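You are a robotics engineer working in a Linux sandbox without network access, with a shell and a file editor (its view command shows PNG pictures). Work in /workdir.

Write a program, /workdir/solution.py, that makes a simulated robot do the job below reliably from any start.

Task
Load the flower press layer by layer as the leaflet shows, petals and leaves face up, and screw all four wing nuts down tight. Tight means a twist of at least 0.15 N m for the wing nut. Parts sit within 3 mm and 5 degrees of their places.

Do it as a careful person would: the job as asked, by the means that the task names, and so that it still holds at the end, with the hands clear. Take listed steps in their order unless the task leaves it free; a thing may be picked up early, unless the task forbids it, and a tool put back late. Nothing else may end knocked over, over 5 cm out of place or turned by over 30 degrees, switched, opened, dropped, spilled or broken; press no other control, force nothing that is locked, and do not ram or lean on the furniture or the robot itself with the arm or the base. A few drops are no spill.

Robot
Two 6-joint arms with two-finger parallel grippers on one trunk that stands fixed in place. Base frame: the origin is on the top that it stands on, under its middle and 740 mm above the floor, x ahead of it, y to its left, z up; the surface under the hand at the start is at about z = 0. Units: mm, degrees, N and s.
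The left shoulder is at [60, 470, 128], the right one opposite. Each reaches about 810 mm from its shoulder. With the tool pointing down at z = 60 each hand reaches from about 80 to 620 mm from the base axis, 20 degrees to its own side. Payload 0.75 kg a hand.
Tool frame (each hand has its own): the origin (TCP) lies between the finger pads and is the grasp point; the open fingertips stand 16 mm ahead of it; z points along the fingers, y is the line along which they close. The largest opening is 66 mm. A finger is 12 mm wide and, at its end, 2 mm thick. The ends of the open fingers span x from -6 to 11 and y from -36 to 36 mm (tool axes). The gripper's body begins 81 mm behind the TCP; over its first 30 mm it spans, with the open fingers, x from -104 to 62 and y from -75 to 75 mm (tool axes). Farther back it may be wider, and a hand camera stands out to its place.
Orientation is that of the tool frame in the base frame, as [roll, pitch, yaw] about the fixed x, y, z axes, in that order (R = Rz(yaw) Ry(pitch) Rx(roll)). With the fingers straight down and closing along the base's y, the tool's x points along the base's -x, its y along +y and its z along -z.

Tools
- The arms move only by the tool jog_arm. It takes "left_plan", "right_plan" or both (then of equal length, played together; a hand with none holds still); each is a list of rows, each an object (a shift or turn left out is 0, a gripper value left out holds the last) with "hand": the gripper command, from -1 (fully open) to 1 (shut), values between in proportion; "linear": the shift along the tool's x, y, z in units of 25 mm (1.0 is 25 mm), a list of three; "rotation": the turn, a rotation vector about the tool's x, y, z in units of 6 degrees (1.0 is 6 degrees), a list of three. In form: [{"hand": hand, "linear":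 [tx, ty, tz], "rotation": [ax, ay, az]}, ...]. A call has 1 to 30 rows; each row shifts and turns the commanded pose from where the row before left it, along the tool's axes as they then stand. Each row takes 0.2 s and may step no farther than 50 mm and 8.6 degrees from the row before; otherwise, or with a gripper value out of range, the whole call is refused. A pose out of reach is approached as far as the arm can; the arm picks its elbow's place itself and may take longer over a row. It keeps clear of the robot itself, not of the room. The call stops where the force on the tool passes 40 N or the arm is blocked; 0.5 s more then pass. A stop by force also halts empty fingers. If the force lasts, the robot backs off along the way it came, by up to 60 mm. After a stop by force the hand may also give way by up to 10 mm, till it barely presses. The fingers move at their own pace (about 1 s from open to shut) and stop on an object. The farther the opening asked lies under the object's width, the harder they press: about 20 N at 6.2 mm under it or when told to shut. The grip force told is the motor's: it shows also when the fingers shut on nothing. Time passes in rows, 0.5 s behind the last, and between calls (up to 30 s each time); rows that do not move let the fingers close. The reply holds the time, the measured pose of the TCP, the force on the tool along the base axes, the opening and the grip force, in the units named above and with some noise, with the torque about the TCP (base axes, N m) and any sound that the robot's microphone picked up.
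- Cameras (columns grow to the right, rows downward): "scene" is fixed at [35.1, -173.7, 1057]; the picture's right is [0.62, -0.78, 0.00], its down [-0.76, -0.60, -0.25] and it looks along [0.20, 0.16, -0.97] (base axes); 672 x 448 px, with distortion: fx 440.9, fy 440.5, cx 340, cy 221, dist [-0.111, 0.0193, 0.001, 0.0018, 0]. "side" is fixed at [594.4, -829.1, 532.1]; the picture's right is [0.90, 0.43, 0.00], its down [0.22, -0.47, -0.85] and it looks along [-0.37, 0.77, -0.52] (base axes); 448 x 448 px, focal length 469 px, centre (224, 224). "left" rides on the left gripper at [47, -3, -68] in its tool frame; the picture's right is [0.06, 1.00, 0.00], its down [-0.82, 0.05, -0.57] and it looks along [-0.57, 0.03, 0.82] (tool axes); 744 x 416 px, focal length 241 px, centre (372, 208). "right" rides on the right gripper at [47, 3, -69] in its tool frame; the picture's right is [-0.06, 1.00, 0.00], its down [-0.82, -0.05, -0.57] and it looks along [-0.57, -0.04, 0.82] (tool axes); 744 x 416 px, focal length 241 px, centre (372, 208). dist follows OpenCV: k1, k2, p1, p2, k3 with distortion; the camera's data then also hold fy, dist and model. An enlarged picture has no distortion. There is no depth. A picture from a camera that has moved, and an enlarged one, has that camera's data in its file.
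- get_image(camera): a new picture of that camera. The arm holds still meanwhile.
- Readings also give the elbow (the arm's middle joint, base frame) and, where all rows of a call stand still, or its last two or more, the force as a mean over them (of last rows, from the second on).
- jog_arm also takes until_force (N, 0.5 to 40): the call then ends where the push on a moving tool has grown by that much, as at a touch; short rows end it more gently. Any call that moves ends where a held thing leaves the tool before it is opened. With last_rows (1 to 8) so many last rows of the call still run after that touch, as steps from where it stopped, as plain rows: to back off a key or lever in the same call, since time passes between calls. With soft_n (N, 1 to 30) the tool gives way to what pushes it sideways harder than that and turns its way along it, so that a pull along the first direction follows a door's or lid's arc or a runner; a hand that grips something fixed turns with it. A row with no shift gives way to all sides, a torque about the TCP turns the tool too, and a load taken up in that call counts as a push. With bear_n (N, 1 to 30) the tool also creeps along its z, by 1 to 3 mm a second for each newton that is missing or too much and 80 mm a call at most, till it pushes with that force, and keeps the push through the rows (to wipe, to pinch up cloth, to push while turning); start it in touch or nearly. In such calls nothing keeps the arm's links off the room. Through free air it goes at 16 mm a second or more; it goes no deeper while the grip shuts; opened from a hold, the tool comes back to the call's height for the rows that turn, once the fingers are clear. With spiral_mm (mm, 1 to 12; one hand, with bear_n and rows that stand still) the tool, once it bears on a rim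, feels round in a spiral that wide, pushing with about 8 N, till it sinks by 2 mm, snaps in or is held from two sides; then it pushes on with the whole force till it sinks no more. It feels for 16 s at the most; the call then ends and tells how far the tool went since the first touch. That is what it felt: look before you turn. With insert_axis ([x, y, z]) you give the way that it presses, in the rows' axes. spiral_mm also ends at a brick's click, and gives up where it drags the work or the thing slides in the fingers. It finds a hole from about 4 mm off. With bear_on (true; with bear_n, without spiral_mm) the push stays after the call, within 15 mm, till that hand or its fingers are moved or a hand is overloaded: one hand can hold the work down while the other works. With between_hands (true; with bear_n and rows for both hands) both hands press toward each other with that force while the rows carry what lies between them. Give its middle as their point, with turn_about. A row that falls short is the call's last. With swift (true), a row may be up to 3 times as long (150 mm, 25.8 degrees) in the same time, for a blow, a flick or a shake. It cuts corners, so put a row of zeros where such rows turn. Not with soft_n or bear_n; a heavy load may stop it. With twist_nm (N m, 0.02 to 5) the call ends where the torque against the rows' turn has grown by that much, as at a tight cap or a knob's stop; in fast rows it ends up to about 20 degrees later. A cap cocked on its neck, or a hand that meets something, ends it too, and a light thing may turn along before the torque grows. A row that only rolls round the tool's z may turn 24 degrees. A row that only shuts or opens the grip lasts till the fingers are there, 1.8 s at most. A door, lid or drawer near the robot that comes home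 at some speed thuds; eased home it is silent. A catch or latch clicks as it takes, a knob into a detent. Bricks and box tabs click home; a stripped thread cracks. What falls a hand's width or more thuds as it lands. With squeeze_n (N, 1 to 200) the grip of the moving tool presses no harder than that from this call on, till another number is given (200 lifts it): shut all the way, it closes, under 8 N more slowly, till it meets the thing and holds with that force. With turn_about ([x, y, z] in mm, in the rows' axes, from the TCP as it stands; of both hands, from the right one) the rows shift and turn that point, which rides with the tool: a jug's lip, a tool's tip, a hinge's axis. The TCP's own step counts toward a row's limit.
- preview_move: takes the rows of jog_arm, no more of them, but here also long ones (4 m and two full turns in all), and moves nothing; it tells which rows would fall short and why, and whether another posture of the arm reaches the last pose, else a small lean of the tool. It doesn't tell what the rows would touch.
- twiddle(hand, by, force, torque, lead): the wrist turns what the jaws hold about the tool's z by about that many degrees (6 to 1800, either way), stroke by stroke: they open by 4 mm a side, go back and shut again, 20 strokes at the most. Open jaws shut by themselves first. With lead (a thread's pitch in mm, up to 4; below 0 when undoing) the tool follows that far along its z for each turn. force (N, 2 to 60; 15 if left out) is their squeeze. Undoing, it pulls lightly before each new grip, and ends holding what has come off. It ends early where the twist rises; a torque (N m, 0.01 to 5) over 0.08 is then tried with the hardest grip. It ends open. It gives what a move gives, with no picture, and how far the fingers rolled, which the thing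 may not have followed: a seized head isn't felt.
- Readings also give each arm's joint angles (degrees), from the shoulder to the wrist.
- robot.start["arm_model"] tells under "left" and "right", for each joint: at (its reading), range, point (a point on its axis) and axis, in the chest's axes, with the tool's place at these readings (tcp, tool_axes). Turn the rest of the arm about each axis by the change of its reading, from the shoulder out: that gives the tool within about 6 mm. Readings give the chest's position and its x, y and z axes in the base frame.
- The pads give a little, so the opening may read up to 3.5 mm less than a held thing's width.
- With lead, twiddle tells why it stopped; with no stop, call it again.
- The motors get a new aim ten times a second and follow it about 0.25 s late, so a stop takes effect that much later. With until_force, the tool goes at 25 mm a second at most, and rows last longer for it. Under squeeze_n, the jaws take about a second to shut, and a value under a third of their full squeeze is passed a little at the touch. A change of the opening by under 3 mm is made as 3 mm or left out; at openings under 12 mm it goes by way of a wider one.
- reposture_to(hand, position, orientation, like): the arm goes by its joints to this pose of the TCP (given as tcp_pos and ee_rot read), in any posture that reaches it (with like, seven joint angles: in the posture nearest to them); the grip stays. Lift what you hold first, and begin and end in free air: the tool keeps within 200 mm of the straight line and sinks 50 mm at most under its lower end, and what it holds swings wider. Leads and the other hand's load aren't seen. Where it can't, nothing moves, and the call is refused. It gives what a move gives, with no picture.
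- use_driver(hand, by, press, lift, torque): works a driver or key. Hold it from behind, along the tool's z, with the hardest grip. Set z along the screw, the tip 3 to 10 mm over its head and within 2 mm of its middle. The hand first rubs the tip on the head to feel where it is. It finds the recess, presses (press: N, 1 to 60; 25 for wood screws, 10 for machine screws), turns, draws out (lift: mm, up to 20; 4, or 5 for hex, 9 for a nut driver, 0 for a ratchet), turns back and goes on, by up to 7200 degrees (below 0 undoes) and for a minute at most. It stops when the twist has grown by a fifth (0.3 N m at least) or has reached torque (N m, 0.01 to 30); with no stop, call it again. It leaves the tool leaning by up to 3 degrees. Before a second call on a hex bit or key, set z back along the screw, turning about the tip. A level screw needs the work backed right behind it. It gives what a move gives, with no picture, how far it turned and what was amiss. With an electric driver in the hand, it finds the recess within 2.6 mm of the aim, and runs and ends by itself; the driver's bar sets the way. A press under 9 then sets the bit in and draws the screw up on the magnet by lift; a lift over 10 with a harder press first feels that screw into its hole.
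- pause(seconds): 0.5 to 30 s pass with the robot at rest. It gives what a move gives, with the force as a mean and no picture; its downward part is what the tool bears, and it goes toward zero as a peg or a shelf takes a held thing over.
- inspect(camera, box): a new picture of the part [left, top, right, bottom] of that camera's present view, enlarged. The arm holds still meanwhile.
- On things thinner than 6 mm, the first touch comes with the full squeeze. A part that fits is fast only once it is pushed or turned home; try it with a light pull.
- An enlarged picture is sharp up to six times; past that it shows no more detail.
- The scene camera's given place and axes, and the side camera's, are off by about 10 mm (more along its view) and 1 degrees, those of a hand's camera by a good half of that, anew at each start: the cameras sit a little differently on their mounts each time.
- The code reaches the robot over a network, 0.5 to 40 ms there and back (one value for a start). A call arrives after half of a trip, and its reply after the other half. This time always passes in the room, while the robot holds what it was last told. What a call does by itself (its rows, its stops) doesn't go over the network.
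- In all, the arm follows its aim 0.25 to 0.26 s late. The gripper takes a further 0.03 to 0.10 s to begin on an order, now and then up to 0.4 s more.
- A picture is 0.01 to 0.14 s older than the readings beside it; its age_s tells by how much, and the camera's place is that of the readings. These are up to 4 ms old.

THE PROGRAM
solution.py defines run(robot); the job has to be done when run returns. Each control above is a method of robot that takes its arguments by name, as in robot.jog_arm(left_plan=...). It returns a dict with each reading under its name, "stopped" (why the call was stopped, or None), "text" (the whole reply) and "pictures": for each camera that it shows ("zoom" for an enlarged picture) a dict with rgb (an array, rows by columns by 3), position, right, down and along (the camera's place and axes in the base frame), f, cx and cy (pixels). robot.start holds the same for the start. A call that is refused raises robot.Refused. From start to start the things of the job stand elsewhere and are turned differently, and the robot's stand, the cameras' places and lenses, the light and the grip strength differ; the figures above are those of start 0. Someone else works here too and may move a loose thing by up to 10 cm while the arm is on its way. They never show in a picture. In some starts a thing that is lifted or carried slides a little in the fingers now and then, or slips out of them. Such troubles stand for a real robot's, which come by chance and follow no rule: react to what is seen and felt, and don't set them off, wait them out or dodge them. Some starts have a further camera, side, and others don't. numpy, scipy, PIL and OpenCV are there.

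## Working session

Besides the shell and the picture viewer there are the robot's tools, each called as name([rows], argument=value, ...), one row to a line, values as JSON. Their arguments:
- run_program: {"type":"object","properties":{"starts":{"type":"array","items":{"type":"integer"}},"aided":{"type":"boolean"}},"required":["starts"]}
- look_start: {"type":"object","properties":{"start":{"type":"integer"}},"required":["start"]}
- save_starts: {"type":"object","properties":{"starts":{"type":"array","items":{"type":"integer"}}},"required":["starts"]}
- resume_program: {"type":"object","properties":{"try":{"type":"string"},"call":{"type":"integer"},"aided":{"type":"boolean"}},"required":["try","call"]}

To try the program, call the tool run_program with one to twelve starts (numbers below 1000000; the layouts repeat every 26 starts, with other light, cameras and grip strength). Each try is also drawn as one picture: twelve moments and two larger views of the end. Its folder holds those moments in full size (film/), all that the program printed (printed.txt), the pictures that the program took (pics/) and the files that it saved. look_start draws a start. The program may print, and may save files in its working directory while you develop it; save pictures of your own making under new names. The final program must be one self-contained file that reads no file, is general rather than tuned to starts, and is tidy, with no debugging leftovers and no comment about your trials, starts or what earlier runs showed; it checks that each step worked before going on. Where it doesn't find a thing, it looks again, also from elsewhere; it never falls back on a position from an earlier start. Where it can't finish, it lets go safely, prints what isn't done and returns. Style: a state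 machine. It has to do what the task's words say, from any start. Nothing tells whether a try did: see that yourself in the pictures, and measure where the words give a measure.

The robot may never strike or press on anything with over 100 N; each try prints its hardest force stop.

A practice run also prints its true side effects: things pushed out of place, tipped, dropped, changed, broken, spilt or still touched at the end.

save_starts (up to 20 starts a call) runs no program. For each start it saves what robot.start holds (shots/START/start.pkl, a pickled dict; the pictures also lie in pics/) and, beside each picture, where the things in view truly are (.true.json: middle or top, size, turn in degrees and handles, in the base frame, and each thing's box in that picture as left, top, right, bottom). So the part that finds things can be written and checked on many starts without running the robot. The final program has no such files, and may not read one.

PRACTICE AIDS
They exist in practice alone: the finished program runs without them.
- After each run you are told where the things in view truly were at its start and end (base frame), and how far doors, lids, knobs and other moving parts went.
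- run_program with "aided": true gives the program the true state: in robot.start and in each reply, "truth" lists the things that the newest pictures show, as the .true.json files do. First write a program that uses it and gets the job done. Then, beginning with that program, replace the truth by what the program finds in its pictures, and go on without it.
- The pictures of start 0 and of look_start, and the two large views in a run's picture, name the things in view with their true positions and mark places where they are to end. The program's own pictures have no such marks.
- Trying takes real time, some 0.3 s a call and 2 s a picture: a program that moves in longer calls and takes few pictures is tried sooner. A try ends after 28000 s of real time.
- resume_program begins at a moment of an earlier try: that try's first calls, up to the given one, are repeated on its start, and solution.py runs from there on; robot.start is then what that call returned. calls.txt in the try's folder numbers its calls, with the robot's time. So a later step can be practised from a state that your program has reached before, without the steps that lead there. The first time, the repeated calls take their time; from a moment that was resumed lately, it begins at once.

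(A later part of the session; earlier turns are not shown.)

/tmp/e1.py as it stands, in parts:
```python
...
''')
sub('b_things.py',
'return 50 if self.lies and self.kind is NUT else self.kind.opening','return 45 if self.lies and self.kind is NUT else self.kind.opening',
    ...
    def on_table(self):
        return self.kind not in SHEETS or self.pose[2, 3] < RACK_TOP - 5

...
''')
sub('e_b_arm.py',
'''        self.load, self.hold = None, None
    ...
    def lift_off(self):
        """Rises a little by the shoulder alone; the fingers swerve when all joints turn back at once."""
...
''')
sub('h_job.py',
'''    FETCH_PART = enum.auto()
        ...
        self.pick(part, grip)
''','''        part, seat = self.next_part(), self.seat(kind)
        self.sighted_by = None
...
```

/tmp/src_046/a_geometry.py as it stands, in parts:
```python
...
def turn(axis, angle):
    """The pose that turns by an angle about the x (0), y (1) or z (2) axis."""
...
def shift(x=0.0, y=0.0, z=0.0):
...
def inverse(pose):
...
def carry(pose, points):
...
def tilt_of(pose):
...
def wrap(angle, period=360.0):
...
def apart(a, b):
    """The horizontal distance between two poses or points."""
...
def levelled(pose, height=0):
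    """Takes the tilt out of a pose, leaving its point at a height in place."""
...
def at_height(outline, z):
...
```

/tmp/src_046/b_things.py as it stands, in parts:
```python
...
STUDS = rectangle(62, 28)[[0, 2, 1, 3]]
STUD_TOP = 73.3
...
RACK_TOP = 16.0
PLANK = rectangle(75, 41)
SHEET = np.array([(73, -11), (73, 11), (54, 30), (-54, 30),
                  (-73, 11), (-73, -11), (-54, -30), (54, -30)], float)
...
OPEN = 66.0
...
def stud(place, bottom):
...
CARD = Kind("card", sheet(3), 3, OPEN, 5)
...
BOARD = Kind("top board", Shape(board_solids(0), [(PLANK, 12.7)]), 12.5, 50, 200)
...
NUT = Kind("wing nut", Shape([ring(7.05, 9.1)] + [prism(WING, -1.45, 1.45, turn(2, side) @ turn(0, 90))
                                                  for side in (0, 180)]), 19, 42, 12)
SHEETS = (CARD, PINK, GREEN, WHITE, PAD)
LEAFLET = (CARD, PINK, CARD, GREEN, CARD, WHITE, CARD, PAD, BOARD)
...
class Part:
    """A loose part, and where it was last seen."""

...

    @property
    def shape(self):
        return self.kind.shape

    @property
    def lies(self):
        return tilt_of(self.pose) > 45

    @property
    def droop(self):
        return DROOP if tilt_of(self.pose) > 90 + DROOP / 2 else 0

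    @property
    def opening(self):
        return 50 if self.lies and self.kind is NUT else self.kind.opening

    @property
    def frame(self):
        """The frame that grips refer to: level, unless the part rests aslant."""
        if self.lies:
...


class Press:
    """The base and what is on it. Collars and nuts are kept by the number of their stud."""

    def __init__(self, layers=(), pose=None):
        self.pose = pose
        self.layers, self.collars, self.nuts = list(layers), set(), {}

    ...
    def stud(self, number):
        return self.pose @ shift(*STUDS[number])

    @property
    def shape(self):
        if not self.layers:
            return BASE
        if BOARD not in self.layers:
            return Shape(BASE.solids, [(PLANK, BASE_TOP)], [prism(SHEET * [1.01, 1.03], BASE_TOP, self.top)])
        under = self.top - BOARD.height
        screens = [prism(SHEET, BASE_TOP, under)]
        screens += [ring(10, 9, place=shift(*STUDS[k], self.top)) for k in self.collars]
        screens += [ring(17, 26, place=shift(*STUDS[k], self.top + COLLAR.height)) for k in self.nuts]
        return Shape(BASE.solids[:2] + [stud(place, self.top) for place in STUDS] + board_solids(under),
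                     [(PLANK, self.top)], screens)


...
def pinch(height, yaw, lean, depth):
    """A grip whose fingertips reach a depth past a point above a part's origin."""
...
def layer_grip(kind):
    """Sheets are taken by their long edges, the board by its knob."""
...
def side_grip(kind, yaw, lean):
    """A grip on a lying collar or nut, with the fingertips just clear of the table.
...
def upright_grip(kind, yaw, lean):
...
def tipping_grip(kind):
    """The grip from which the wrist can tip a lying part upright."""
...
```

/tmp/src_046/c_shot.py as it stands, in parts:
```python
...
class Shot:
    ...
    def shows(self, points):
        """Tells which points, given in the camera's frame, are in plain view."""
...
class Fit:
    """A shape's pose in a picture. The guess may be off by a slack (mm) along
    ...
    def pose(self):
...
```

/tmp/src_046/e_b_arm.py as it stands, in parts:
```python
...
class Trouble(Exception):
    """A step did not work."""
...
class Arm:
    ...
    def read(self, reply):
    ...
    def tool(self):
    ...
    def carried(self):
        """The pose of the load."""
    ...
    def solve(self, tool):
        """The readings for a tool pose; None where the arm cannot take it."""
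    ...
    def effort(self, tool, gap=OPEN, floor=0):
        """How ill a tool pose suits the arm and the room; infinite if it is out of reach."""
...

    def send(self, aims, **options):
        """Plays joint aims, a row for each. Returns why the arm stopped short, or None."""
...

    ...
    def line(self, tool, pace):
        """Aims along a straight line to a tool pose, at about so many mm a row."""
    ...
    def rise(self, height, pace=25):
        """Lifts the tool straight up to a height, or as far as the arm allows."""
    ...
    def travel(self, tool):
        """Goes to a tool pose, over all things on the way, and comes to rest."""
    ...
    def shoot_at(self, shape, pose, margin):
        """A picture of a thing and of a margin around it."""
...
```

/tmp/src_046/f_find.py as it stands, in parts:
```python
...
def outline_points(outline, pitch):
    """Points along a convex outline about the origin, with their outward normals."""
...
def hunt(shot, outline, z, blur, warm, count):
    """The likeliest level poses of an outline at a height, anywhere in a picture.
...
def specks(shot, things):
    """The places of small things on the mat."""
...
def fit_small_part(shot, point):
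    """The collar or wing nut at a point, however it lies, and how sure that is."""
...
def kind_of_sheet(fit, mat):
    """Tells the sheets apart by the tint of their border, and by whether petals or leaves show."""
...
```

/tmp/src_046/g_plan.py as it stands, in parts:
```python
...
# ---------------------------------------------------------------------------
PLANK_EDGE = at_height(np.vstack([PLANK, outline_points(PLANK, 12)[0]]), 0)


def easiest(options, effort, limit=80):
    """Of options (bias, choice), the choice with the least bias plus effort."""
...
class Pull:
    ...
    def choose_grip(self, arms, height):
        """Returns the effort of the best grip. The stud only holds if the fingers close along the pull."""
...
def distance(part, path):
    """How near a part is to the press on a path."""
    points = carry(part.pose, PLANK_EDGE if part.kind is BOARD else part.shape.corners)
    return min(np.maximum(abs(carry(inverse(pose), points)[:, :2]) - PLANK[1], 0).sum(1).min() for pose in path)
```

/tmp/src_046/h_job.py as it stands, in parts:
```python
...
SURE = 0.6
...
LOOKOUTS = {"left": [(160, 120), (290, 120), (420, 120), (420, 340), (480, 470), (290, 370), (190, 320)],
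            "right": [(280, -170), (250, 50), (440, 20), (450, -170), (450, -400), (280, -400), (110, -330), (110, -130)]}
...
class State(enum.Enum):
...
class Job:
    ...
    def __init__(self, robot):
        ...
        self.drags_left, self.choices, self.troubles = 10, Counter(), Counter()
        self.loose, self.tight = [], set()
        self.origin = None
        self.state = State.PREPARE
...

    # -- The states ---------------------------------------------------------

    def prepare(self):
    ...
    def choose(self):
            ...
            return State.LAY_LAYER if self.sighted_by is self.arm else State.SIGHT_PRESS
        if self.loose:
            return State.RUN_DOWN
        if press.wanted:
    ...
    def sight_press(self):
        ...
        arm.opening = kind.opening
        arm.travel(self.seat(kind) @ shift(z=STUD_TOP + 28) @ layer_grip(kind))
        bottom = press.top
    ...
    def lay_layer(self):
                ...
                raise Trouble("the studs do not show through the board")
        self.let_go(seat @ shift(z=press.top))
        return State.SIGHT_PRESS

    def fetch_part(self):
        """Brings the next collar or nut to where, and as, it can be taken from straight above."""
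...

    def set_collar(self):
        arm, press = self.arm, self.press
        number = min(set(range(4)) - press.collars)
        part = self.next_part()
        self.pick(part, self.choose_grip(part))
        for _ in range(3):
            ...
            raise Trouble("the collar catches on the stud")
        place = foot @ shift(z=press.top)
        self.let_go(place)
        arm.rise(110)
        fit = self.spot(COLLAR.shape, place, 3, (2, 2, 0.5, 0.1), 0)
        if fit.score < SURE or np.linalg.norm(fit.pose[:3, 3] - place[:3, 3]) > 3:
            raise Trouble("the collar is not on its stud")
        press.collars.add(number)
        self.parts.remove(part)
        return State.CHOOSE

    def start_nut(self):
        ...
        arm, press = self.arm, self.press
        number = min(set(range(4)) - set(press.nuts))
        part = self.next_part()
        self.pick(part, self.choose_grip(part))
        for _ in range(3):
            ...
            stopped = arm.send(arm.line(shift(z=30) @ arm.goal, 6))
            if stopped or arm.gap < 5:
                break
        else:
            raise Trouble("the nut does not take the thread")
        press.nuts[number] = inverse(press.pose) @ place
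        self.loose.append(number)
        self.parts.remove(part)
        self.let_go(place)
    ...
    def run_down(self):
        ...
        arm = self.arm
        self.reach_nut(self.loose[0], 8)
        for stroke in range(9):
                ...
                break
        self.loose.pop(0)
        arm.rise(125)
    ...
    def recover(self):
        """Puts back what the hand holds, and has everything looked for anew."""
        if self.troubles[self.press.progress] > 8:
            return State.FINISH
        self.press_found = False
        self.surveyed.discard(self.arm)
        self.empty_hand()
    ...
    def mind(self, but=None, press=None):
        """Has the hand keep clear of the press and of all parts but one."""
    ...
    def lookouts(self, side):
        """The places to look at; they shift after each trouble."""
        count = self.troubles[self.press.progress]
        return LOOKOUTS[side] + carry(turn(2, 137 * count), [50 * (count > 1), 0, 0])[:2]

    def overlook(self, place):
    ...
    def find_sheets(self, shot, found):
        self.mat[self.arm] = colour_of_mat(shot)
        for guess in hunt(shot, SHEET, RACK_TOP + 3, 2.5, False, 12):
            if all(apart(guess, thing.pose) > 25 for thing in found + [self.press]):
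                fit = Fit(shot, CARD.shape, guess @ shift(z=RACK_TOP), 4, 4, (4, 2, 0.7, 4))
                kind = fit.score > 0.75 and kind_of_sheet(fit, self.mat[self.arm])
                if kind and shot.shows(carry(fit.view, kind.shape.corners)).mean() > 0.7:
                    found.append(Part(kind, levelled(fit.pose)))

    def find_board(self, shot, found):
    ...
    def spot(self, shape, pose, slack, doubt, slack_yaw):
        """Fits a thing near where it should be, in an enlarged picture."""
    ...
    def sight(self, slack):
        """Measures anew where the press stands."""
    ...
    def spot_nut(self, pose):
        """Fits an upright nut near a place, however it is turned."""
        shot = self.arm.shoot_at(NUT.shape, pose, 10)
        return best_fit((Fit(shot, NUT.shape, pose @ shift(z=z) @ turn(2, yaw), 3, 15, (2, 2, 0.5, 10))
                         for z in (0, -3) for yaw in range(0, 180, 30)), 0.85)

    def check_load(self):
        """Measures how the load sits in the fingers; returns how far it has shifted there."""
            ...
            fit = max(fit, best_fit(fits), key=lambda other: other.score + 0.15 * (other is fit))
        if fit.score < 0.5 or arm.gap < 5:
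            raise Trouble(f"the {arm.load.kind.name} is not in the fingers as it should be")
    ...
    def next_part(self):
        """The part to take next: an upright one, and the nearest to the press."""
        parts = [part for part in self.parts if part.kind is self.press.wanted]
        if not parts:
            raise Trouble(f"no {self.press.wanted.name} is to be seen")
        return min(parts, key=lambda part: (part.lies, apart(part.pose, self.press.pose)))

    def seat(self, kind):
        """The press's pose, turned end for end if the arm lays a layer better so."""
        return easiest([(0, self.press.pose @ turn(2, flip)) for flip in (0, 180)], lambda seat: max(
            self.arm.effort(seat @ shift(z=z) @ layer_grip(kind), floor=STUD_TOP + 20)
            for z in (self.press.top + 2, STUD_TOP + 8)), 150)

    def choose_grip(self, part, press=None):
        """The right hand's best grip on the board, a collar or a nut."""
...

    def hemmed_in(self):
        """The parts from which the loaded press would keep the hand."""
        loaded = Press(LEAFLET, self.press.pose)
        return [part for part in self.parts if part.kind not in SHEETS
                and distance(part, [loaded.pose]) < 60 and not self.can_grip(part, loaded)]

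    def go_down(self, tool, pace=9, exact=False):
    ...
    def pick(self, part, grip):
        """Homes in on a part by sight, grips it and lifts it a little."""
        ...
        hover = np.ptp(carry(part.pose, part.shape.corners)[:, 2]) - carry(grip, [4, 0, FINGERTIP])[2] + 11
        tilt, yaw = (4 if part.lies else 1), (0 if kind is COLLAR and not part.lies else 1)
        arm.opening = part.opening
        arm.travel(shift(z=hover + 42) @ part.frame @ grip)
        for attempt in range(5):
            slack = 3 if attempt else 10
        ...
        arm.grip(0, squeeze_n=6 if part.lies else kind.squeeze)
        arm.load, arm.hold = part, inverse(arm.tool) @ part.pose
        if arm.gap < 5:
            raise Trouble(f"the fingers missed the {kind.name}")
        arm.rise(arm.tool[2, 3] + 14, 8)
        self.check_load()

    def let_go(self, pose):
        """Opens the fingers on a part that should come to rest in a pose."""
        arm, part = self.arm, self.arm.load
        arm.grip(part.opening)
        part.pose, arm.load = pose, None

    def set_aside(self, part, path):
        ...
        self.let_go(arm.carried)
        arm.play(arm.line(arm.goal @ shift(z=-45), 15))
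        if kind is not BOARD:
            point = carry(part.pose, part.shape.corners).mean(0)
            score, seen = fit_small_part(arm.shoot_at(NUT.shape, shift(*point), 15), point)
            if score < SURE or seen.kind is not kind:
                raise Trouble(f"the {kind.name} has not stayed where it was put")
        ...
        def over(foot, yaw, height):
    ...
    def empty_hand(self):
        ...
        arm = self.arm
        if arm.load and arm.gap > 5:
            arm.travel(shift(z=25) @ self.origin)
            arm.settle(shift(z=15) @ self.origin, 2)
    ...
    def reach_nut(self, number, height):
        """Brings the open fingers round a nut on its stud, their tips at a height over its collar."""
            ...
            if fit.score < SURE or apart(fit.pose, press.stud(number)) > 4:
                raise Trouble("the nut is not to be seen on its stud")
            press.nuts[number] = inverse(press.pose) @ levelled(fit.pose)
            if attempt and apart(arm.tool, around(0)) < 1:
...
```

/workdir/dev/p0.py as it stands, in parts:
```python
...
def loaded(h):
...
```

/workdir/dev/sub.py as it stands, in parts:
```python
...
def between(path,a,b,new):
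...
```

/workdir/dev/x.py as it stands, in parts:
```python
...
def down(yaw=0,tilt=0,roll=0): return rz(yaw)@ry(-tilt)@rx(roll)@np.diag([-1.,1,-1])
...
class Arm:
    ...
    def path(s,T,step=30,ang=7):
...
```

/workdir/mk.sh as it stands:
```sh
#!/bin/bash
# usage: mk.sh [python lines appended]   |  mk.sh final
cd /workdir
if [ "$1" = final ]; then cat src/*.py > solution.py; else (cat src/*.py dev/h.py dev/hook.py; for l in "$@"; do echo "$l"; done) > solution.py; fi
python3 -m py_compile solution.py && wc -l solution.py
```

```bash
cd /workdir && python3 - <<'EOF'
s=open('/tmp/e1.py').read()
a=s.index("'''        part, seat = self.next_part(), self.seat(kind)")
s=s[:a]+"""'''        part = self.next_part()
        grip = self.choose_grip(part)
        seat, self.sighted_by = self.seat(grip), None
        self.pick(part, grip)
''')
"""
open('/tmp/e1.py','w').write(s)
EOF
python3 /tmp/e1.py && cat > /tmp/e2.py <<'EOF'
import sys; sys.path.insert(0,'dev'); from sub import *
sub('b_things.py','self.pose[2, 3] < RACK_TOP - 5','self.pose[2, 3] < RACK_TOP - 3')
sub('g_plan.py','PLANK_EDGE if part.kind is BOARD else','PLANK_EDGE if part.kind in LEAFLET else')
sub('e_b_arm.py',
'''    def send(self, aims, **options):''','''    def over(self, tool, height):
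        """A tool pose raised by a height, or by as much of it as the arm can."""
        tools = (shift(z=z) @ tool for z in np.linspace(height, 0, 5))
        return next((higher for higher in tools if self.solve(higher) is not None), tool)

    def send(self, aims, **options):''')
sub('h_job.py',
'arm.travel(self.seat(kind) @ shift(z=STUD_TOP + 28) @ layer_grip(kind))',
'arm.travel(self.seat(layer_grip(kind)) @ shift(z=STUD_TOP + 28) @ layer_grip(kind))',
'''        self.let_go(seat @ shift(z=press.top))
        return State.SIGHT_PRESS
''','''        self.let_go(seat @ shift(z=press.top))
        arm.lift_off()
        return State.SIGHT_PRESS
''',
'''    def set_collar(self):
        arm, press = self.arm, self.press
        number = min(set(range(4)) - press.collars)
        part = self.next_part()
''','''    def check_stud(self):
        """Looks whether the collar or nut that was last in the hand is on its stud after all."""
        arm, foot = self.arm, self.press.stud(self.press.free_stud)
        arm.opening = OPEN
        tools = [(abs(wrap(yaw - 50 * self.setbacks)) / 10, shift(*foot[:2, 3]) @ pinch(STUD_TOP + 30, yaw, 0, 0))
                 for yaw in range(0, 360, 15)]
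        arm.travel(easiest(tools, arm.effort))
        self.sight(10)
        self.count_part()
        self.stud_checked = True
        return State.CHOOSE

    def set_collar(self):
        """Lets a collar down over a stud."""
        arm, press = self.arm, self.press
        part, number = self.next_part(), press.free_stud
''',
'''        place = foot @ shift(z=press.top)
        self.let_go(place)
        arm.rise(110)
        fit = self.spot(COLLAR.shape, place, 3, (2, 2, 0.5, 0.1), 0)
        if fit.score < SURE or np.linalg.norm(fit.pose[:3, 3] - place[:3, 3]) > 3:
            raise Trouble("the collar is not on its stud")
        press.collars.add(number)
        self.parts.remove(part)
''','''        self.let_go(foot @ shift(z=press.top))
        self.parts.remove(part)
        arm.rise(110)
        if not self.count_part():
            raise Trouble("the collar is not on its stud")
''',
'''        number = min(set(range(4)) - set(press.nuts))
        part = self.next_part()
''','''        part, number = self.next_part(), press.free_stud
''',
'''            if stopped or arm.gap < 5:
                break
''','''            if stopped or not arm.holds:
                break
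''',
'''        if self.troubles[self.press.progress] > 8:
            return State.FINISH
        self.press_found = False
''','''        if self.setbacks > 8:
            return State.FINISH
        if self.arm.load and not self.arm.holds:
            self.lost_at = self.arm.carried[:2, 3]
        self.press_found, self.stud_checked = False, self.press.wanted in LEAFLET
''',
'''    # -- The states ---------------------------------------------------------
''','''    @property
    def setbacks(self):
        """How many troubles there have been with the present step."""
        return self.troubles[self.press.progress]

    # -- The states ---------------------------------------------------------
''',
'''        """The places to look at; they shift after each trouble."""
        count = self.troubles[self.press.progress]
        return LOOKOUTS[side] + carry(turn(2, 137 * count), [50 * (count > 1), 0, 0])[:2]
''','''        """The places to look at, first where a part was lost; they shift after each trouble."""
        places = [self.lost_at] * (self.lost_at is not None and side == self.arm.side) + LOOKOUTS[side]
        return places + carry(turn(2, 137 * self.setbacks), [50 * (self.setbacks > 1), 0, 0])[:2]
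''',
'''        for guess in hunt(shot, SHEET, RACK_TOP + 3, 2.5, False, 12):
            if all(apart(guess, thing.pose) > 25 for thing in found + [self.press]):
                fit = Fit(shot, CARD.shape, guess @ shift(z=RACK_TOP), 4, 4, (4, 2, 0.7, 4))
                kind = fit.score > 0.75 and kind_of_sheet(fit, self.mat[self.arm])
                if kind and shot.shows(carry(fit.view, kind.shape.corners)).mean() > 0.7:
                    found.append(Part(kind, levelled(fit.pose)))
''','''        rests = [(RACK_TOP, 2, 0.7)] + [(0, 2, 0.7), (RACK_TOP / 2, 8, 10)] * (self.setbacks > 0)
        for z, play, tilt in rests:
            for guess in hunt(shot, SHEET, z + 3, 2.5, False, 12):
                if all(apart(guess, thing.pose) > 25 for thing in found + [self.press]):
                    fit = Fit(shot, CARD.shape, guess @ shift(z=z), 4, 4, (4, play, tilt, 4))
                    kind = fit.score > 0.75 and kind_of_sheet(fit, self.mat[self.arm])
                    if kind and shot.shows(carry(fit.view, kind.shape.corners)).mean() > 0.7:
                        found.append(Part(kind, fit.pose))
''',
'(2, 2, 0.5, 10))','(2, 2, 5, 10))',
'''    def check_load(self):''','''    def count_part(self):
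        """Counts the collar or nut that goes on next if it is seen on its stud, and tells whether it is."""
        press, number = self.press, self.press.free_stud
        if press.wanted is COLLAR:
            place = press.stud(number) @ shift(z=press.top)
            fit = self.spot(COLLAR.shape, place, 3, (2, 2, 0.5, 0.1), 0)
        else:
            place = press.stud(number) @ shift(z=STUD_TOP - 2)
            fit = self.spot_nut(place)
        if fit.score < SURE or apart(fit.pose, place) > 3 or abs(fit.pose[2, 3] - place[2, 3]) > 4:
            return False
        press.add(number, levelled(fit.pose))
        return True

    def check_load(self):''',
'if fit.score < 0.5 or arm.gap < 5:','if fit.score < 0.5 or not arm.holds:',
'''        """The part to take next: an upright one, and the nearest to the press."""
''','''        """The part to take next: one that was lost, else an upright one, and the nearest to the press."""
''',
'''        return min(parts, key=lambda part: (part.lies, apart(part.pose, self.press.pose)))
''','''        if self.lost_at is not None:
            return min(parts, key=lambda part: apart(part.pose, self.lost_at))
        return min(parts, key=lambda part: (part.lies, apart(part.pose, self.press.pose)))
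''',
'''    def seat(self, kind):
        """The press's pose, turned end for end if the arm lays a layer better so."""''','''    def seat(self, grip):
        """The press's pose, turned end for end if the arm lays a layer in this grip better so."""''',
'seat @ shift(z=z) @ layer_grip(kind), floor','seat @ shift(z=z) @ grip, floor',
'''        return [part for part in self.parts if part.kind not in SHEETS
                and distance(part, [loaded.pose]) < 60 and not self.can_grip(part, loaded)]
''','''        return [part for part in self.parts if part.on_table and distance(part, [loaded.pose]) < 60
                and not self.can_grip(part, self.press if part.kind in SHEETS else loaded)]
''',
'''        tilt, yaw = (4 if part.lies else 1), (0 if kind is COLLAR and not part.lies else 1)
        arm.opening = part.opening
        arm.travel(shift(z=hover + 42) @ part.frame @ grip)
''','''        tilt, yaw = (4 if tilt_of(part.pose) > 2 else 1), (0 if kind is COLLAR and not part.lies else 1)
        arm.opening = part.opening
        arm.travel(arm.over(shift(z=hover) @ part.frame @ grip, 42))
''',
'''        arm.load, arm.hold = part, inverse(arm.tool) @ part.pose
        if arm.gap < 5:
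            raise Trouble(f"the fingers missed the {kind.name}")
        arm.rise(arm.tool[2, 3] + 14, 8)
        self.check_load()
''','''        arm.load, arm.hold, arm.width = part, inverse(arm.tool) @ part.pose, arm.gap
        if not arm.holds:
            raise Trouble(f"the fingers missed the {kind.name}")
        arm.rise(arm.tool[2, 3] + 14, 8)
        self.check_load()
        self.lost_at = None
''',
'''        arm.grip(part.opening)
        part.pose, arm.load = pose, None
''','''        arm.grip(min(part.opening, arm.gap + 14))
        part.pose, arm.load = pose, None
''',
'''        arm.play(arm.line(arm.goal @ shift(z=-45), 15))
        if kind is not BOARD:
            point = carry(part.pose, part.shape.corners).mean(0)
            score, seen = fit_small_part(arm.shoot_at(NUT.shape, shift(*point), 15), point)
''','''        arm.play(arm.line(arm.goal @ shift(z=-25), 15))
        arm.opening = OPEN
        arm.play(arm.line(arm.goal @ shift(z=-35), 15))
        if kind is not BOARD:
            point = carry(part.pose, part.shape.corners).mean(0)
            shot = arm.shoot_at(NUT.shape, shift(*point), 35)
            near = [speck for speck in specks(shot, []) if apart(speck, point) < 35]
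            score, seen = fit_small_part(shot, min(near, key=lambda speck: apart(speck, point), default=point))
''',
'''        if arm.load and arm.gap > 5:
''','''        if arm.holds:
''',
'''                raise Trouble("the nut is not to be seen on its stud")
''','''                if number in press.loose:
                    press.remove(number)
                raise Trouble("the nut is not to be seen on its stud")
''',
'''        press.nuts[number] = inverse(press.pose) @ place
        self.loose.append(number)
''','''        press.add(number, place)
''',
'        if self.loose:\n','        if press.loose:\n',
'self.reach_nut(self.loose[0], 8)','self.reach_nut(self.press.loose[0], 8)',
'self.loose.pop(0)','self.press.loose.pop(0)',
'''        self.loose, self.tight = [], set()
''','''        self.tight = set()
''')
sub('b_things.py',
'''    """The base and what is on it. Collars and nuts are kept by the number of their stud."""''',
'''    """The base and what is on it. Collars and nuts are kept by the number of their stud;
    loose nuts have been started but not yet run down."""''',
'self.layers, self.collars, self.nuts = list(layers), set(), {}','self.layers, self.collars, self.nuts, self.loose = list(layers), set(), {}, []',
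'''        return self.pose @ shift(*STUDS[number])
''','''        return self.pose @ shift(*STUDS[number])

    def add(self, number, pose):
        """The wanted collar or nut is on a stud."""
        if self.wanted is COLLAR:
            self.collars.add(number)
        else:
            self.nuts[number] = inverse(self.pose) @ pose
            self.loose.append(number)

    def remove(self, number):
        """A loose nut has come off."""
        del self.nuts[number]
        self.loose.remove(number)
''')
between('h_job.py','    def choose_grip(self, part, press=None):','    def hemmed_in(self):','''    def choose_grip(self, part, press=None, limit=None):
        """The best grip on a part: the left hand's on a sheet, the right hand's on the rest."""
        arm = self.left if part.kind in SHEETS else self.right
        self.mind(part, press)
        floor = part.pose[2, 3] + 9 if part.kind in LEAFLET else 0
        return easiest(part.grips, lambda grip: arm.effort(part.frame @ grip, part.opening, floor),
                       limit or 80 + 30 * self.setbacks)

    def can_grip(self, part, press=None):
        try:
            return self.choose_grip(part, press, 55) is not None
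        except Trouble:
            return False

''')
sub('b_things.py',
'''

class Press:''','''
    @property
    def grips(self):
        """The ways to grip the part, each with a bias against it."""
        kind = self.kind
        if kind in LEAFLET:
            return [(2 * abs(lean), turn(2, flip) @ layer_grip(kind, lean)) for flip in (0, 180) for lean in (0, -12, 12)]
        if self.droop:
            return [(abs(lean + 14) / 4, side_grip(kind, yaw, lean if yaw == 0 else -lean))
                    for yaw in (0, 180) for lean in range(-28, 1, 7)]
        if self.lies:
            by_ends = 60 if kind is NUT else 37
            return [(0, tipping_grip(kind))] + [(abs(lean) / 4 + (by_ends if yaw % 180 else 15), side_grip(kind, yaw, lean))
                                                for yaw in range(0, 360, 90) for lean in (-28, -21, -14, -7, 0, 14, 28)]
        return [(lean and 12 + lean / 3, upright_grip(kind, yaw, lean))
                for yaw in range(0, 360, 15 if kind is COLLAR else 180) for lean in (0, 10, 20, 30)]


class Press:''')
EOF
python3 /tmp/e2.py && ./mk.sh 'STOP_AT=lambda j: j.troubles.total()>4' && cat dev/l0.py | head -60; cat dev/t1.py | head -30; ls runs/046_start2/st | tail -20
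```

```text
2205 solution.py
def load_shot(path):
    d=pickle.load(open(path,'rb'))
    rgb=cv2.imdecode(d['png'],1)
    s=Shot(dict(rgb=rgb,f=d['focal'],cx=d['middle'][0]+.5,cy=d['middle'][1]+.5),d['joints'],d['camera'])
    s.cover(fingers(d['gap'],True),d['tool'],1); s.n=d['n']; s.d=d
    return s
def shots_of(run,state,side=None):
    for f in sorted(glob.glob(f'/workdir/runs/{run}/sh/*.pkl')):
        d=pickle.load(open(f,'rb'))
        if d['state']==state and side in (None,d['side']): yield f
import re
bad=[];tot=0; t0=time.time()
for run in ['046_start%d'%k for k in (0,2,3,4,5,7)]+['045_start%d'%k for k in (0,1,2,3,5,7)]:
    tr=open(f'/workdir/runs/{run}/trace.txt').read()
    for m in re.finditer(r'\[(\d+)\] fit_small_part collar s=([\d.]+) n=(\d+) \(([-\d.]+) ([-\d.]+) ([-\d.]+) y([-\d.]+) t([-\d.]+)',tr):
        if float(m[2])>0.6:
            tot+=1
            if float(m[8])>45 and float(m[2])>0.68: bad.append((run,int(m[1]))); print(run,m[0])
print(tot)
os.system('python3 dev/m.py v/a.jpg 3 0.62 '+' '.join(f'runs/{r}/ov/{n:04d}_collar.jpg' for r,n in bad[:9]))
0431_FIND_PRESS.pkl
0435_SURVEY.pkl
0449_SIGHT_PRESS.pkl
0452_LAY_LAYER.pkl
0452_RECOVER.pkl
0454_FIND_PRESS.pkl
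0458_SURVEY.pkl
0472_SIGHT_PRESS.pkl
0475_LAY_LAYER.pkl
0475_RECOVER.pkl
0477_FIND_PRESS.pkl
0481_SURVEY.pkl
0495_SIGHT_PRESS.pkl
0498_LAY_LAYER.pkl
0498_RECOVER.pkl
0500_FIND_PRESS.pkl
0504_SURVEY.pkl
0518_SIGHT_PRESS.pkl
0521_LAY_LAYER.pkl
0521_RECOVER.pkl
```

```bash
cd /workdir && cat > dev/t1.py <<'EOF'
job=load('/workdir/runs/046_start2/st/0435_SURVEY.pkl')
job.troubles[job.press.progress]=1
found=[]
for f in shots_of('046_start2','SURVEY','left'):
    s=load_shot(f)
    if 435<s.n<450:
        t=time.time(); k=len(found); job.find_sheets(s,found); print(s.n,round(time.time()-t,1),[f'{p.kind.name}{P6(p.pose)}' for p in found[k:]])
print([(t['name'],t.get('centre'),t.get('turn')) for t in s.d['truth']])
print(P6(job.press.pose))
job.parts=[p for p in job.parts if p.kind not in SHEETS]+found
for p in found:
    if p.on_table:
        print(job.can_grip(p), distance(p,[job.press.pose]))
        for b,g in p.grips: print(b,job.left.effort(p.frame@g,66,9),job.left.solve(p.frame@g))
print([p.kind.name for p in job.hemmed_in()])
EOF
cat solution.py dev/l0.py dev/room.py dev/t1.py > tmp.py && python3 tmp.py; grep -n "42[0-9]\|43[0-9]" runs/046_start2/calls.txt | head -20; ls runs/046_start2/st | sed -n 15,32p
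```

```text
437 1.3 ['card(188.8 33.5 0.2 y50.9 t0.0)']
439 1.3 []
441 1.3 []
443 1.4 ['pad(436.0 399.8 16.2 y173.3 t0.3)']
445 1.3 []
447 1.3 []
449 1.3 []
[('press base', [215.0, -67.0, 37.0], None), ('press card', [213.0, -65.0, 23.0], None), ('blotter', [213.0, -65.0, 26.0], None), ('press card', [213.0, -66.0, 28.0], None), ('blotter', [213.0, -65.0, 31.0], None), ('press card', [214.0, -65.0, 33.0], None), ('blotter', [214.0, -67.0, 36.0], None), ('press card', [190.0, 32.0, 2.0], None), ('press pad', [439.0, 398.0, 19.0], None), ('top board', [425.0, -143.0, 19.0], None), ('collar', [187.0, -258.0, 5.0], None), ('collar', [476.0, -27.0, 5.0], None), ('collar', [328.0, -366.0, 5.0], None), ('collar', [70.0, -188.0, 5.0], None), ('wing nut', [113.0, -12.0, 7.0], None), ('wing nut', [260.0, -305.0, 10.0], None)]
(213.7 -65.2 0.0 y55.7 t0.0)
False 0.0
0 420.1970016439699 [ 64.22  23.79 103.59  28.09  45.66  97.52]
24 389.4217814866481 [ 59.15  24.27 108.11  47.51  44.81  77.29]
24 483.196141352847 [ 69.33  25.37  97.82  11.12  51.42 114.61]
0 522.1970016439699 [ 81.59  38.99  76.14 -16.2   79.53 -41.79]
24 563.4217814866481 [ 84.68  46.16  67.03 -23.03  91.3  -39.26]
24 513.196141352847 [ 77.82  32.91  84.51  -8.23  68.14 -47.07]
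['card']
239:239 420.4 s jog_arm
240:240 420.4 s inspect
241:241 422.3 s jog_arm
242:242 428.3 s jog_arm
243:243 434.2 s jog_arm
244:244 435.7 s jog_arm
245:245 435.7 s inspect
246:246 435.8 s inspect
247:247 437.6 s jog_arm
248:248 439.1 s jog_arm
249:249 439.1 s inspect
420:420 694.0 s jog_arm
421:421 695.5 s jog_arm
422:422 695.5 s inspect
423:423 697.2 s jog_arm
424:424 703.4 s jog_arm
425:425 704.2 s reposture_to
426:426 709.8 s jog_arm
427:427 711.3 s jog_arm
428:428 713.6 s jog_arm
0219_SIGHT_PRESS.pkl
0223_LAY_LAYER.pkl
0256_SIGHT_PRESS.pkl
0260_LAY_LAYER.pkl
0292_SIGHT_PRESS.pkl
0296_LAY_LAYER.pkl
0325_SIGHT_PRESS.pkl
0329_LAY_LAYER.pkl
0364_SIGHT_PRESS.pkl
0368_LAY_LAYER.pkl
0401_SIGHT_PRESS.pkl
0405_LAY_LAYER.pkl
0424_RECOVER.pkl
0431_FIND_PRESS.pkl
0435_SURVEY.pkl
0449_SIGHT_PRESS.pkl
0452_LAY_LAYER.pkl
0452_RECOVER.pkl
```

```bash
cd /workdir && python3 - <<'EOF'
import sys; sys.path.insert(0,'dev'); from sub import *
sub('g_plan.py','''PLANK_EDGE = at_height(np.vstack([PLANK, outline_points(PLANK, 12)[0]]), 0)
''','''PLANK_EDGE, SHEET_EDGE = (at_height(np.vstack([outline, outline_points(outline, 12)[0]]), 0) for outline in (PLANK, SHEET))
''','''    points = carry(part.pose, PLANK_EDGE if part.kind in LEAFLET else part.shape.corners)
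''','''    edge = PLANK_EDGE if part.kind is BOARD else SHEET_EDGE if part.kind in SHEETS else part.shape.corners
    points = carry(part.pose, edge)
''')
EOF
cat >> dev/hook.py <<'EOF'
def OLD(job,trouble=0):
    job.stud_checked,job.lost_at=True,None; job.press.loose=job.loose
    for a in (job.left,job.right): a.width=58 if a.load and a.load.kind in SHEETS else 12
    job.troubles[job.press.progress]=trouble
EOF
./mk.sh 'STOP_AT=lambda j: j.troubles.total()>4 or len(j.press.layers)>=8' 'RESUME="/workdir/runs/046_start2/st/0424_RECOVER.pkl"' 'FIX=lambda j: OLD(j,1)'
```

```text
2212 solution.py
```

resume_program(try="046_start2", call=424, aided=true)

```text
start 2: the program ran to its end; ended at 949 s after 159 calls; force stops 0; side effects: none; picture: runs/047_start2/film.png
truly, at the start (base frame, mm): press base middle [304.0, 70.0, 37.0], turned -169.0 degrees; press card middle [243.0, 240.0, 18.0], turned -8.0 degrees; blotter middle [428.0, 308.0, 17.0], turned -8.0 degrees; press card middle [254.0, 329.0, 18.0], turned -7.0 degrees; blotter middle [450.0, 487.0, 17.0], turned -5.0 degrees; press card middle [265.0, 419.0, 18.0], turned -5.0 degrees; blotter middle [418.0, 219.0, 17.0], turned -5.0 degrees; press card middle [276.0, 508.0, 18.0], turned -8.0 degrees; press pad middle [439.0, 397.0, 19.0], turned -7.0 degrees; top board middle [425.0, -143.0, 19.0], turned 145.0 degrees; collar middle [187.0, -258.0, 5.0], turned 115.0 degrees; collar middle [476.0, -27.0, 5.0], turned 87.0 degrees; collar middle [328.0, -366.0, 5.0], turned 156.0 degrees; collar middle [70.0, -188.0, 5.0], turned -84.0 degrees; wing nut middle [113.0, -12.0, 7.0], turned -163.0 degrees; wing nut middle [287.0, -109.0, 7.0], turned 163.0 degrees
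truly, at the end (base frame, mm): press base middle [270.0, -79.0, 37.0], turned -124.0 degrees; press card middle [268.0, -78.0, 23.0], turned 57.0 degrees; blotter middle [269.0, -77.0, 26.0], turned -124.0 degrees; press card middle [268.0, -78.0, 28.0], turned 57.0 degrees; blotter middle [269.0, -78.0, 31.0], turned 56.0 degrees; press card middle [270.0, -78.0, 33.0], turned 57.0 degrees; blotter middle [270.0, -79.0, 35.0], turned -124.0 degrees; press card middle [271.0, -79.0, 38.0], turned 56.0 degrees; press pad middle [271.0, -78.0, 42.0], turned 56.0 degrees; top board middle [425.0, -143.0, 19.0], turned 145.0 degrees; collar middle [187.0, -258.0, 5.0], turned 115.0 degrees; collar middle [476.0, -27.0, 5.0], turned 87.0 degrees; collar middle [328.0, -366.0, 5.0], turned 156.0 degrees; collar middle [70.0, -188.0, 5.0], turned -84.0 degrees; wing nut middle [113.0, -12.0, 7.0], turned -163.0 degrees; wing nut middle [260.0, -305.0, 10.0], turned -148.0 degrees
stop at SIGHT_PRESS 583 949.4
calls 583 time 949.4
```

```bash
cd /workdir; grep -v "fit_small\|find_sheets" runs/047_start2/trace.txt | cut -c1-170 | head -90
```

```text
[424 703s] == RECOVER left L6 C0 N0 (213.5 -66.2 -0.1 y55.8 t0.0)
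[427 707s] == FIND_PRESS left L6 C0 N0 (213.5 -66.2 -0.1 y55.8 t0.0)
    [430] find_press press s=0.87 n=561 (213.9 -65.4 -0.5 y55.7 t0.2) 
[430 713s] == SURVEY left L6 C0 N0 (213.9 -65.4 0.0 y55.7 t0.0)
[446 744s] parts card(188.8 33.3 -0.1 y50.9 t0.1) pad(435.5 399.7 16.3 y173.4 t0.2)
[446 744s] == MOVE_PRESS left L6 C0 N0 (213.9 -65.4 0.0 y55.7 t0.0)
    [449] sight press s=0.94 n=209 (213.2 -66.0 0.4 y56.0 t0.2) 
    [452] sight press s=0.95 n=166 (213.2 -66.1 0.4 y56.0 t0.1) 
    [453] sight press s=0.89 n=165 (213.2 -66.1 0.4 y56.0 t0.1) 
[463 773s] == FIND_PRESS right L6 C0 N0 (260.2 -63.6 0.4 y40.0 t0.0)
    [467] find_press press s=0.95 n=496 (258.3 -59.1 0.0 y35.1 t0.4) 
[467 778s] == MOVE_PRESS right L6 C0 N0 (258.3 -59.1 0.0 y35.1 t0.0)
    [470] sight press s=0.89 n=365 (258.5 -58.1 -0.1 y35.2 t0.3) 
    [472] sight press s=0.81 n=342 (258.3 -57.9 0.2 y35.2 t0.5) 
    [473] sight press s=0.82 n=342 (258.2 -57.9 0.2 y35.2 t0.5) 
[481 801s] == FIND_PRESS right L6 C0 N0 (263.1 -54.6 0.2 y37.5 t0.0)
    [486] find_press press s=0.96 n=497 (263.4 -58.7 -0.1 y39.2 t0.4) 
[486 811s] == MOVE_PRESS right L6 C0 N0 (263.4 -58.7 0.0 y39.2 t0.0)
    [488] sight press s=0.94 n=359 (262.1 -57.7 -0.2 y39.5 t0.3) 
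    [492] sight press s=0.89 n=323 (262.3 -57.7 0.0 y39.4 t0.3) 
    [493] sight press s=0.89 n=324 (262.3 -57.6 -0.0 y39.4 t0.2) 
[502 834s] == FIND_PRESS right L6 C0 N0 (267.4 -75.5 -0.0 y57.4 t0.0)
    [506] find_press press s=0.80 n=554 (268.6 -77.7 0.0 y56.6 t0.5) 
[506 838s] == MOVE_PRESS right L6 C0 N0 (268.6 -77.7 0.0 y56.6 t0.0)
[507 844s] == SIGHT_PRESS left L6 C0 N0 (268.6 -77.7 0.0 y56.6 t0.0)
    [509] sight_press card s=0.99 n=411 (269.2 -78.0 34.6 y56.1 t0.1) 
    [510] sight press s=0.94 n=415 (269.6 -78.0 -0.2 y56.6 t0.2) 
[510 851s] == LAY_LAYER left L6 C0 N0 (269.7 -78.1 -0.2 y56.6 t0.0)
    [513] pick card s=0.99 n=405 (188.6 33.0 0.9 y50.9 t0.3) 
    [516] pick card s=0.99 n=447 (188.6 33.1 0.8 y51.0 t0.3) 
[518 861s]    creep 2 calls, miss [0.34 0.17 4.02]
    [523] check_load card s=0.98 n=382 (184.8 38.2 8.5 y51.1 t1.5) 
    [526] check_load card s=0.98 n=382 (185.6 -20.7 95.5 y56.6 t0.2) 
    [527] lay_layer press s=0.93 n=212 (269.6 -77.6 0.5 y56.6 t0.3) 
    [531] check_load card s=0.99 n=385 (267.8 -79.4 98.7 y56.4 t0.2) 
    [537] check_load card s=0.98 n=384 (269.4 -78.3 81.6 y56.7 t0.2) 
    [539] check_load card s=0.98 n=384 (269.3 -77.6 62.6 y56.5 t0.1) 
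[542 892s] == SIGHT_PRESS left L6 C0 N0 (269.7 -78.1 -0.2 y56.6 t0.0)
    [545] sight_press card s=0.96 n=434 (269.9 -77.9 37.2 y56.7 t0.3) 
    [546] sight press s=0.91 n=404 (269.5 -77.8 -0.1 y56.6 t0.2) 
[546 895s] == LAY_LAYER left L7 C0 N0 (269.4 -78.1 -0.1 y56.6 t0.0)
    [550] pick pad s=0.99 n=410 (435.6 399.1 16.6 y173.4 t0.3) 
    [553] pick pad s=0.99 n=455 (435.4 398.9 16.7 y173.4 t0.4) 
[556 911s]    creep 3 calls, miss [-1.38  0.36 -0.41]
    [560] check_load pad s=0.99 n=381 (431.0 400.2 25.7 y173.3 t1.7) 
    [564] check_load pad s=0.76 n=373 (190.1 -19.1 101.7 y-122.0 t4.7) 
    [565] lay_layer press s=0.86 n=126 (269.9 -77.8 0.9 y56.6 t0.3) 
    [569] check_load pad s=0.99 n=387 (269.0 -75.9 98.0 y-123.4 t0.5) 
    [572] check_load pad s=0.98 n=387 (269.6 -78.0 80.9 y-123.2 t0.1) 
    [574] check_load pad s=0.97 n=389 (269.6 -77.5 63.2 y-123.6 t0.4) 
[577 939s] == SIGHT_PRESS left L7 C0 N0 (269.4 -78.1 -0.1 y56.6 t0.0)
    [580] sight_press pad s=0.98 n=436 (269.5 -77.5 39.1 y56.8 t0.4) 
    [581] sight press s=0.89 n=382 (269.4 -77.9 -0.1 y56.6 t0.2) 
[583 949s] == SIGHT_PRESS right L8 C0 N0 (269.5 -78.1 -0.1 y56.6 t0.0)
```

```bash
cd /workdir && ./mk.sh 'STOP_AT=lambda j: j.troubles.total()>5 or j.setbacks>3' && rm -rf /tmp/src_048 && cp -r src /tmp/src_048; df -h /workdir | tail -1
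```

```text
2210 solution.py
/dev/vda        252G  6.8G   75G   9% /
```

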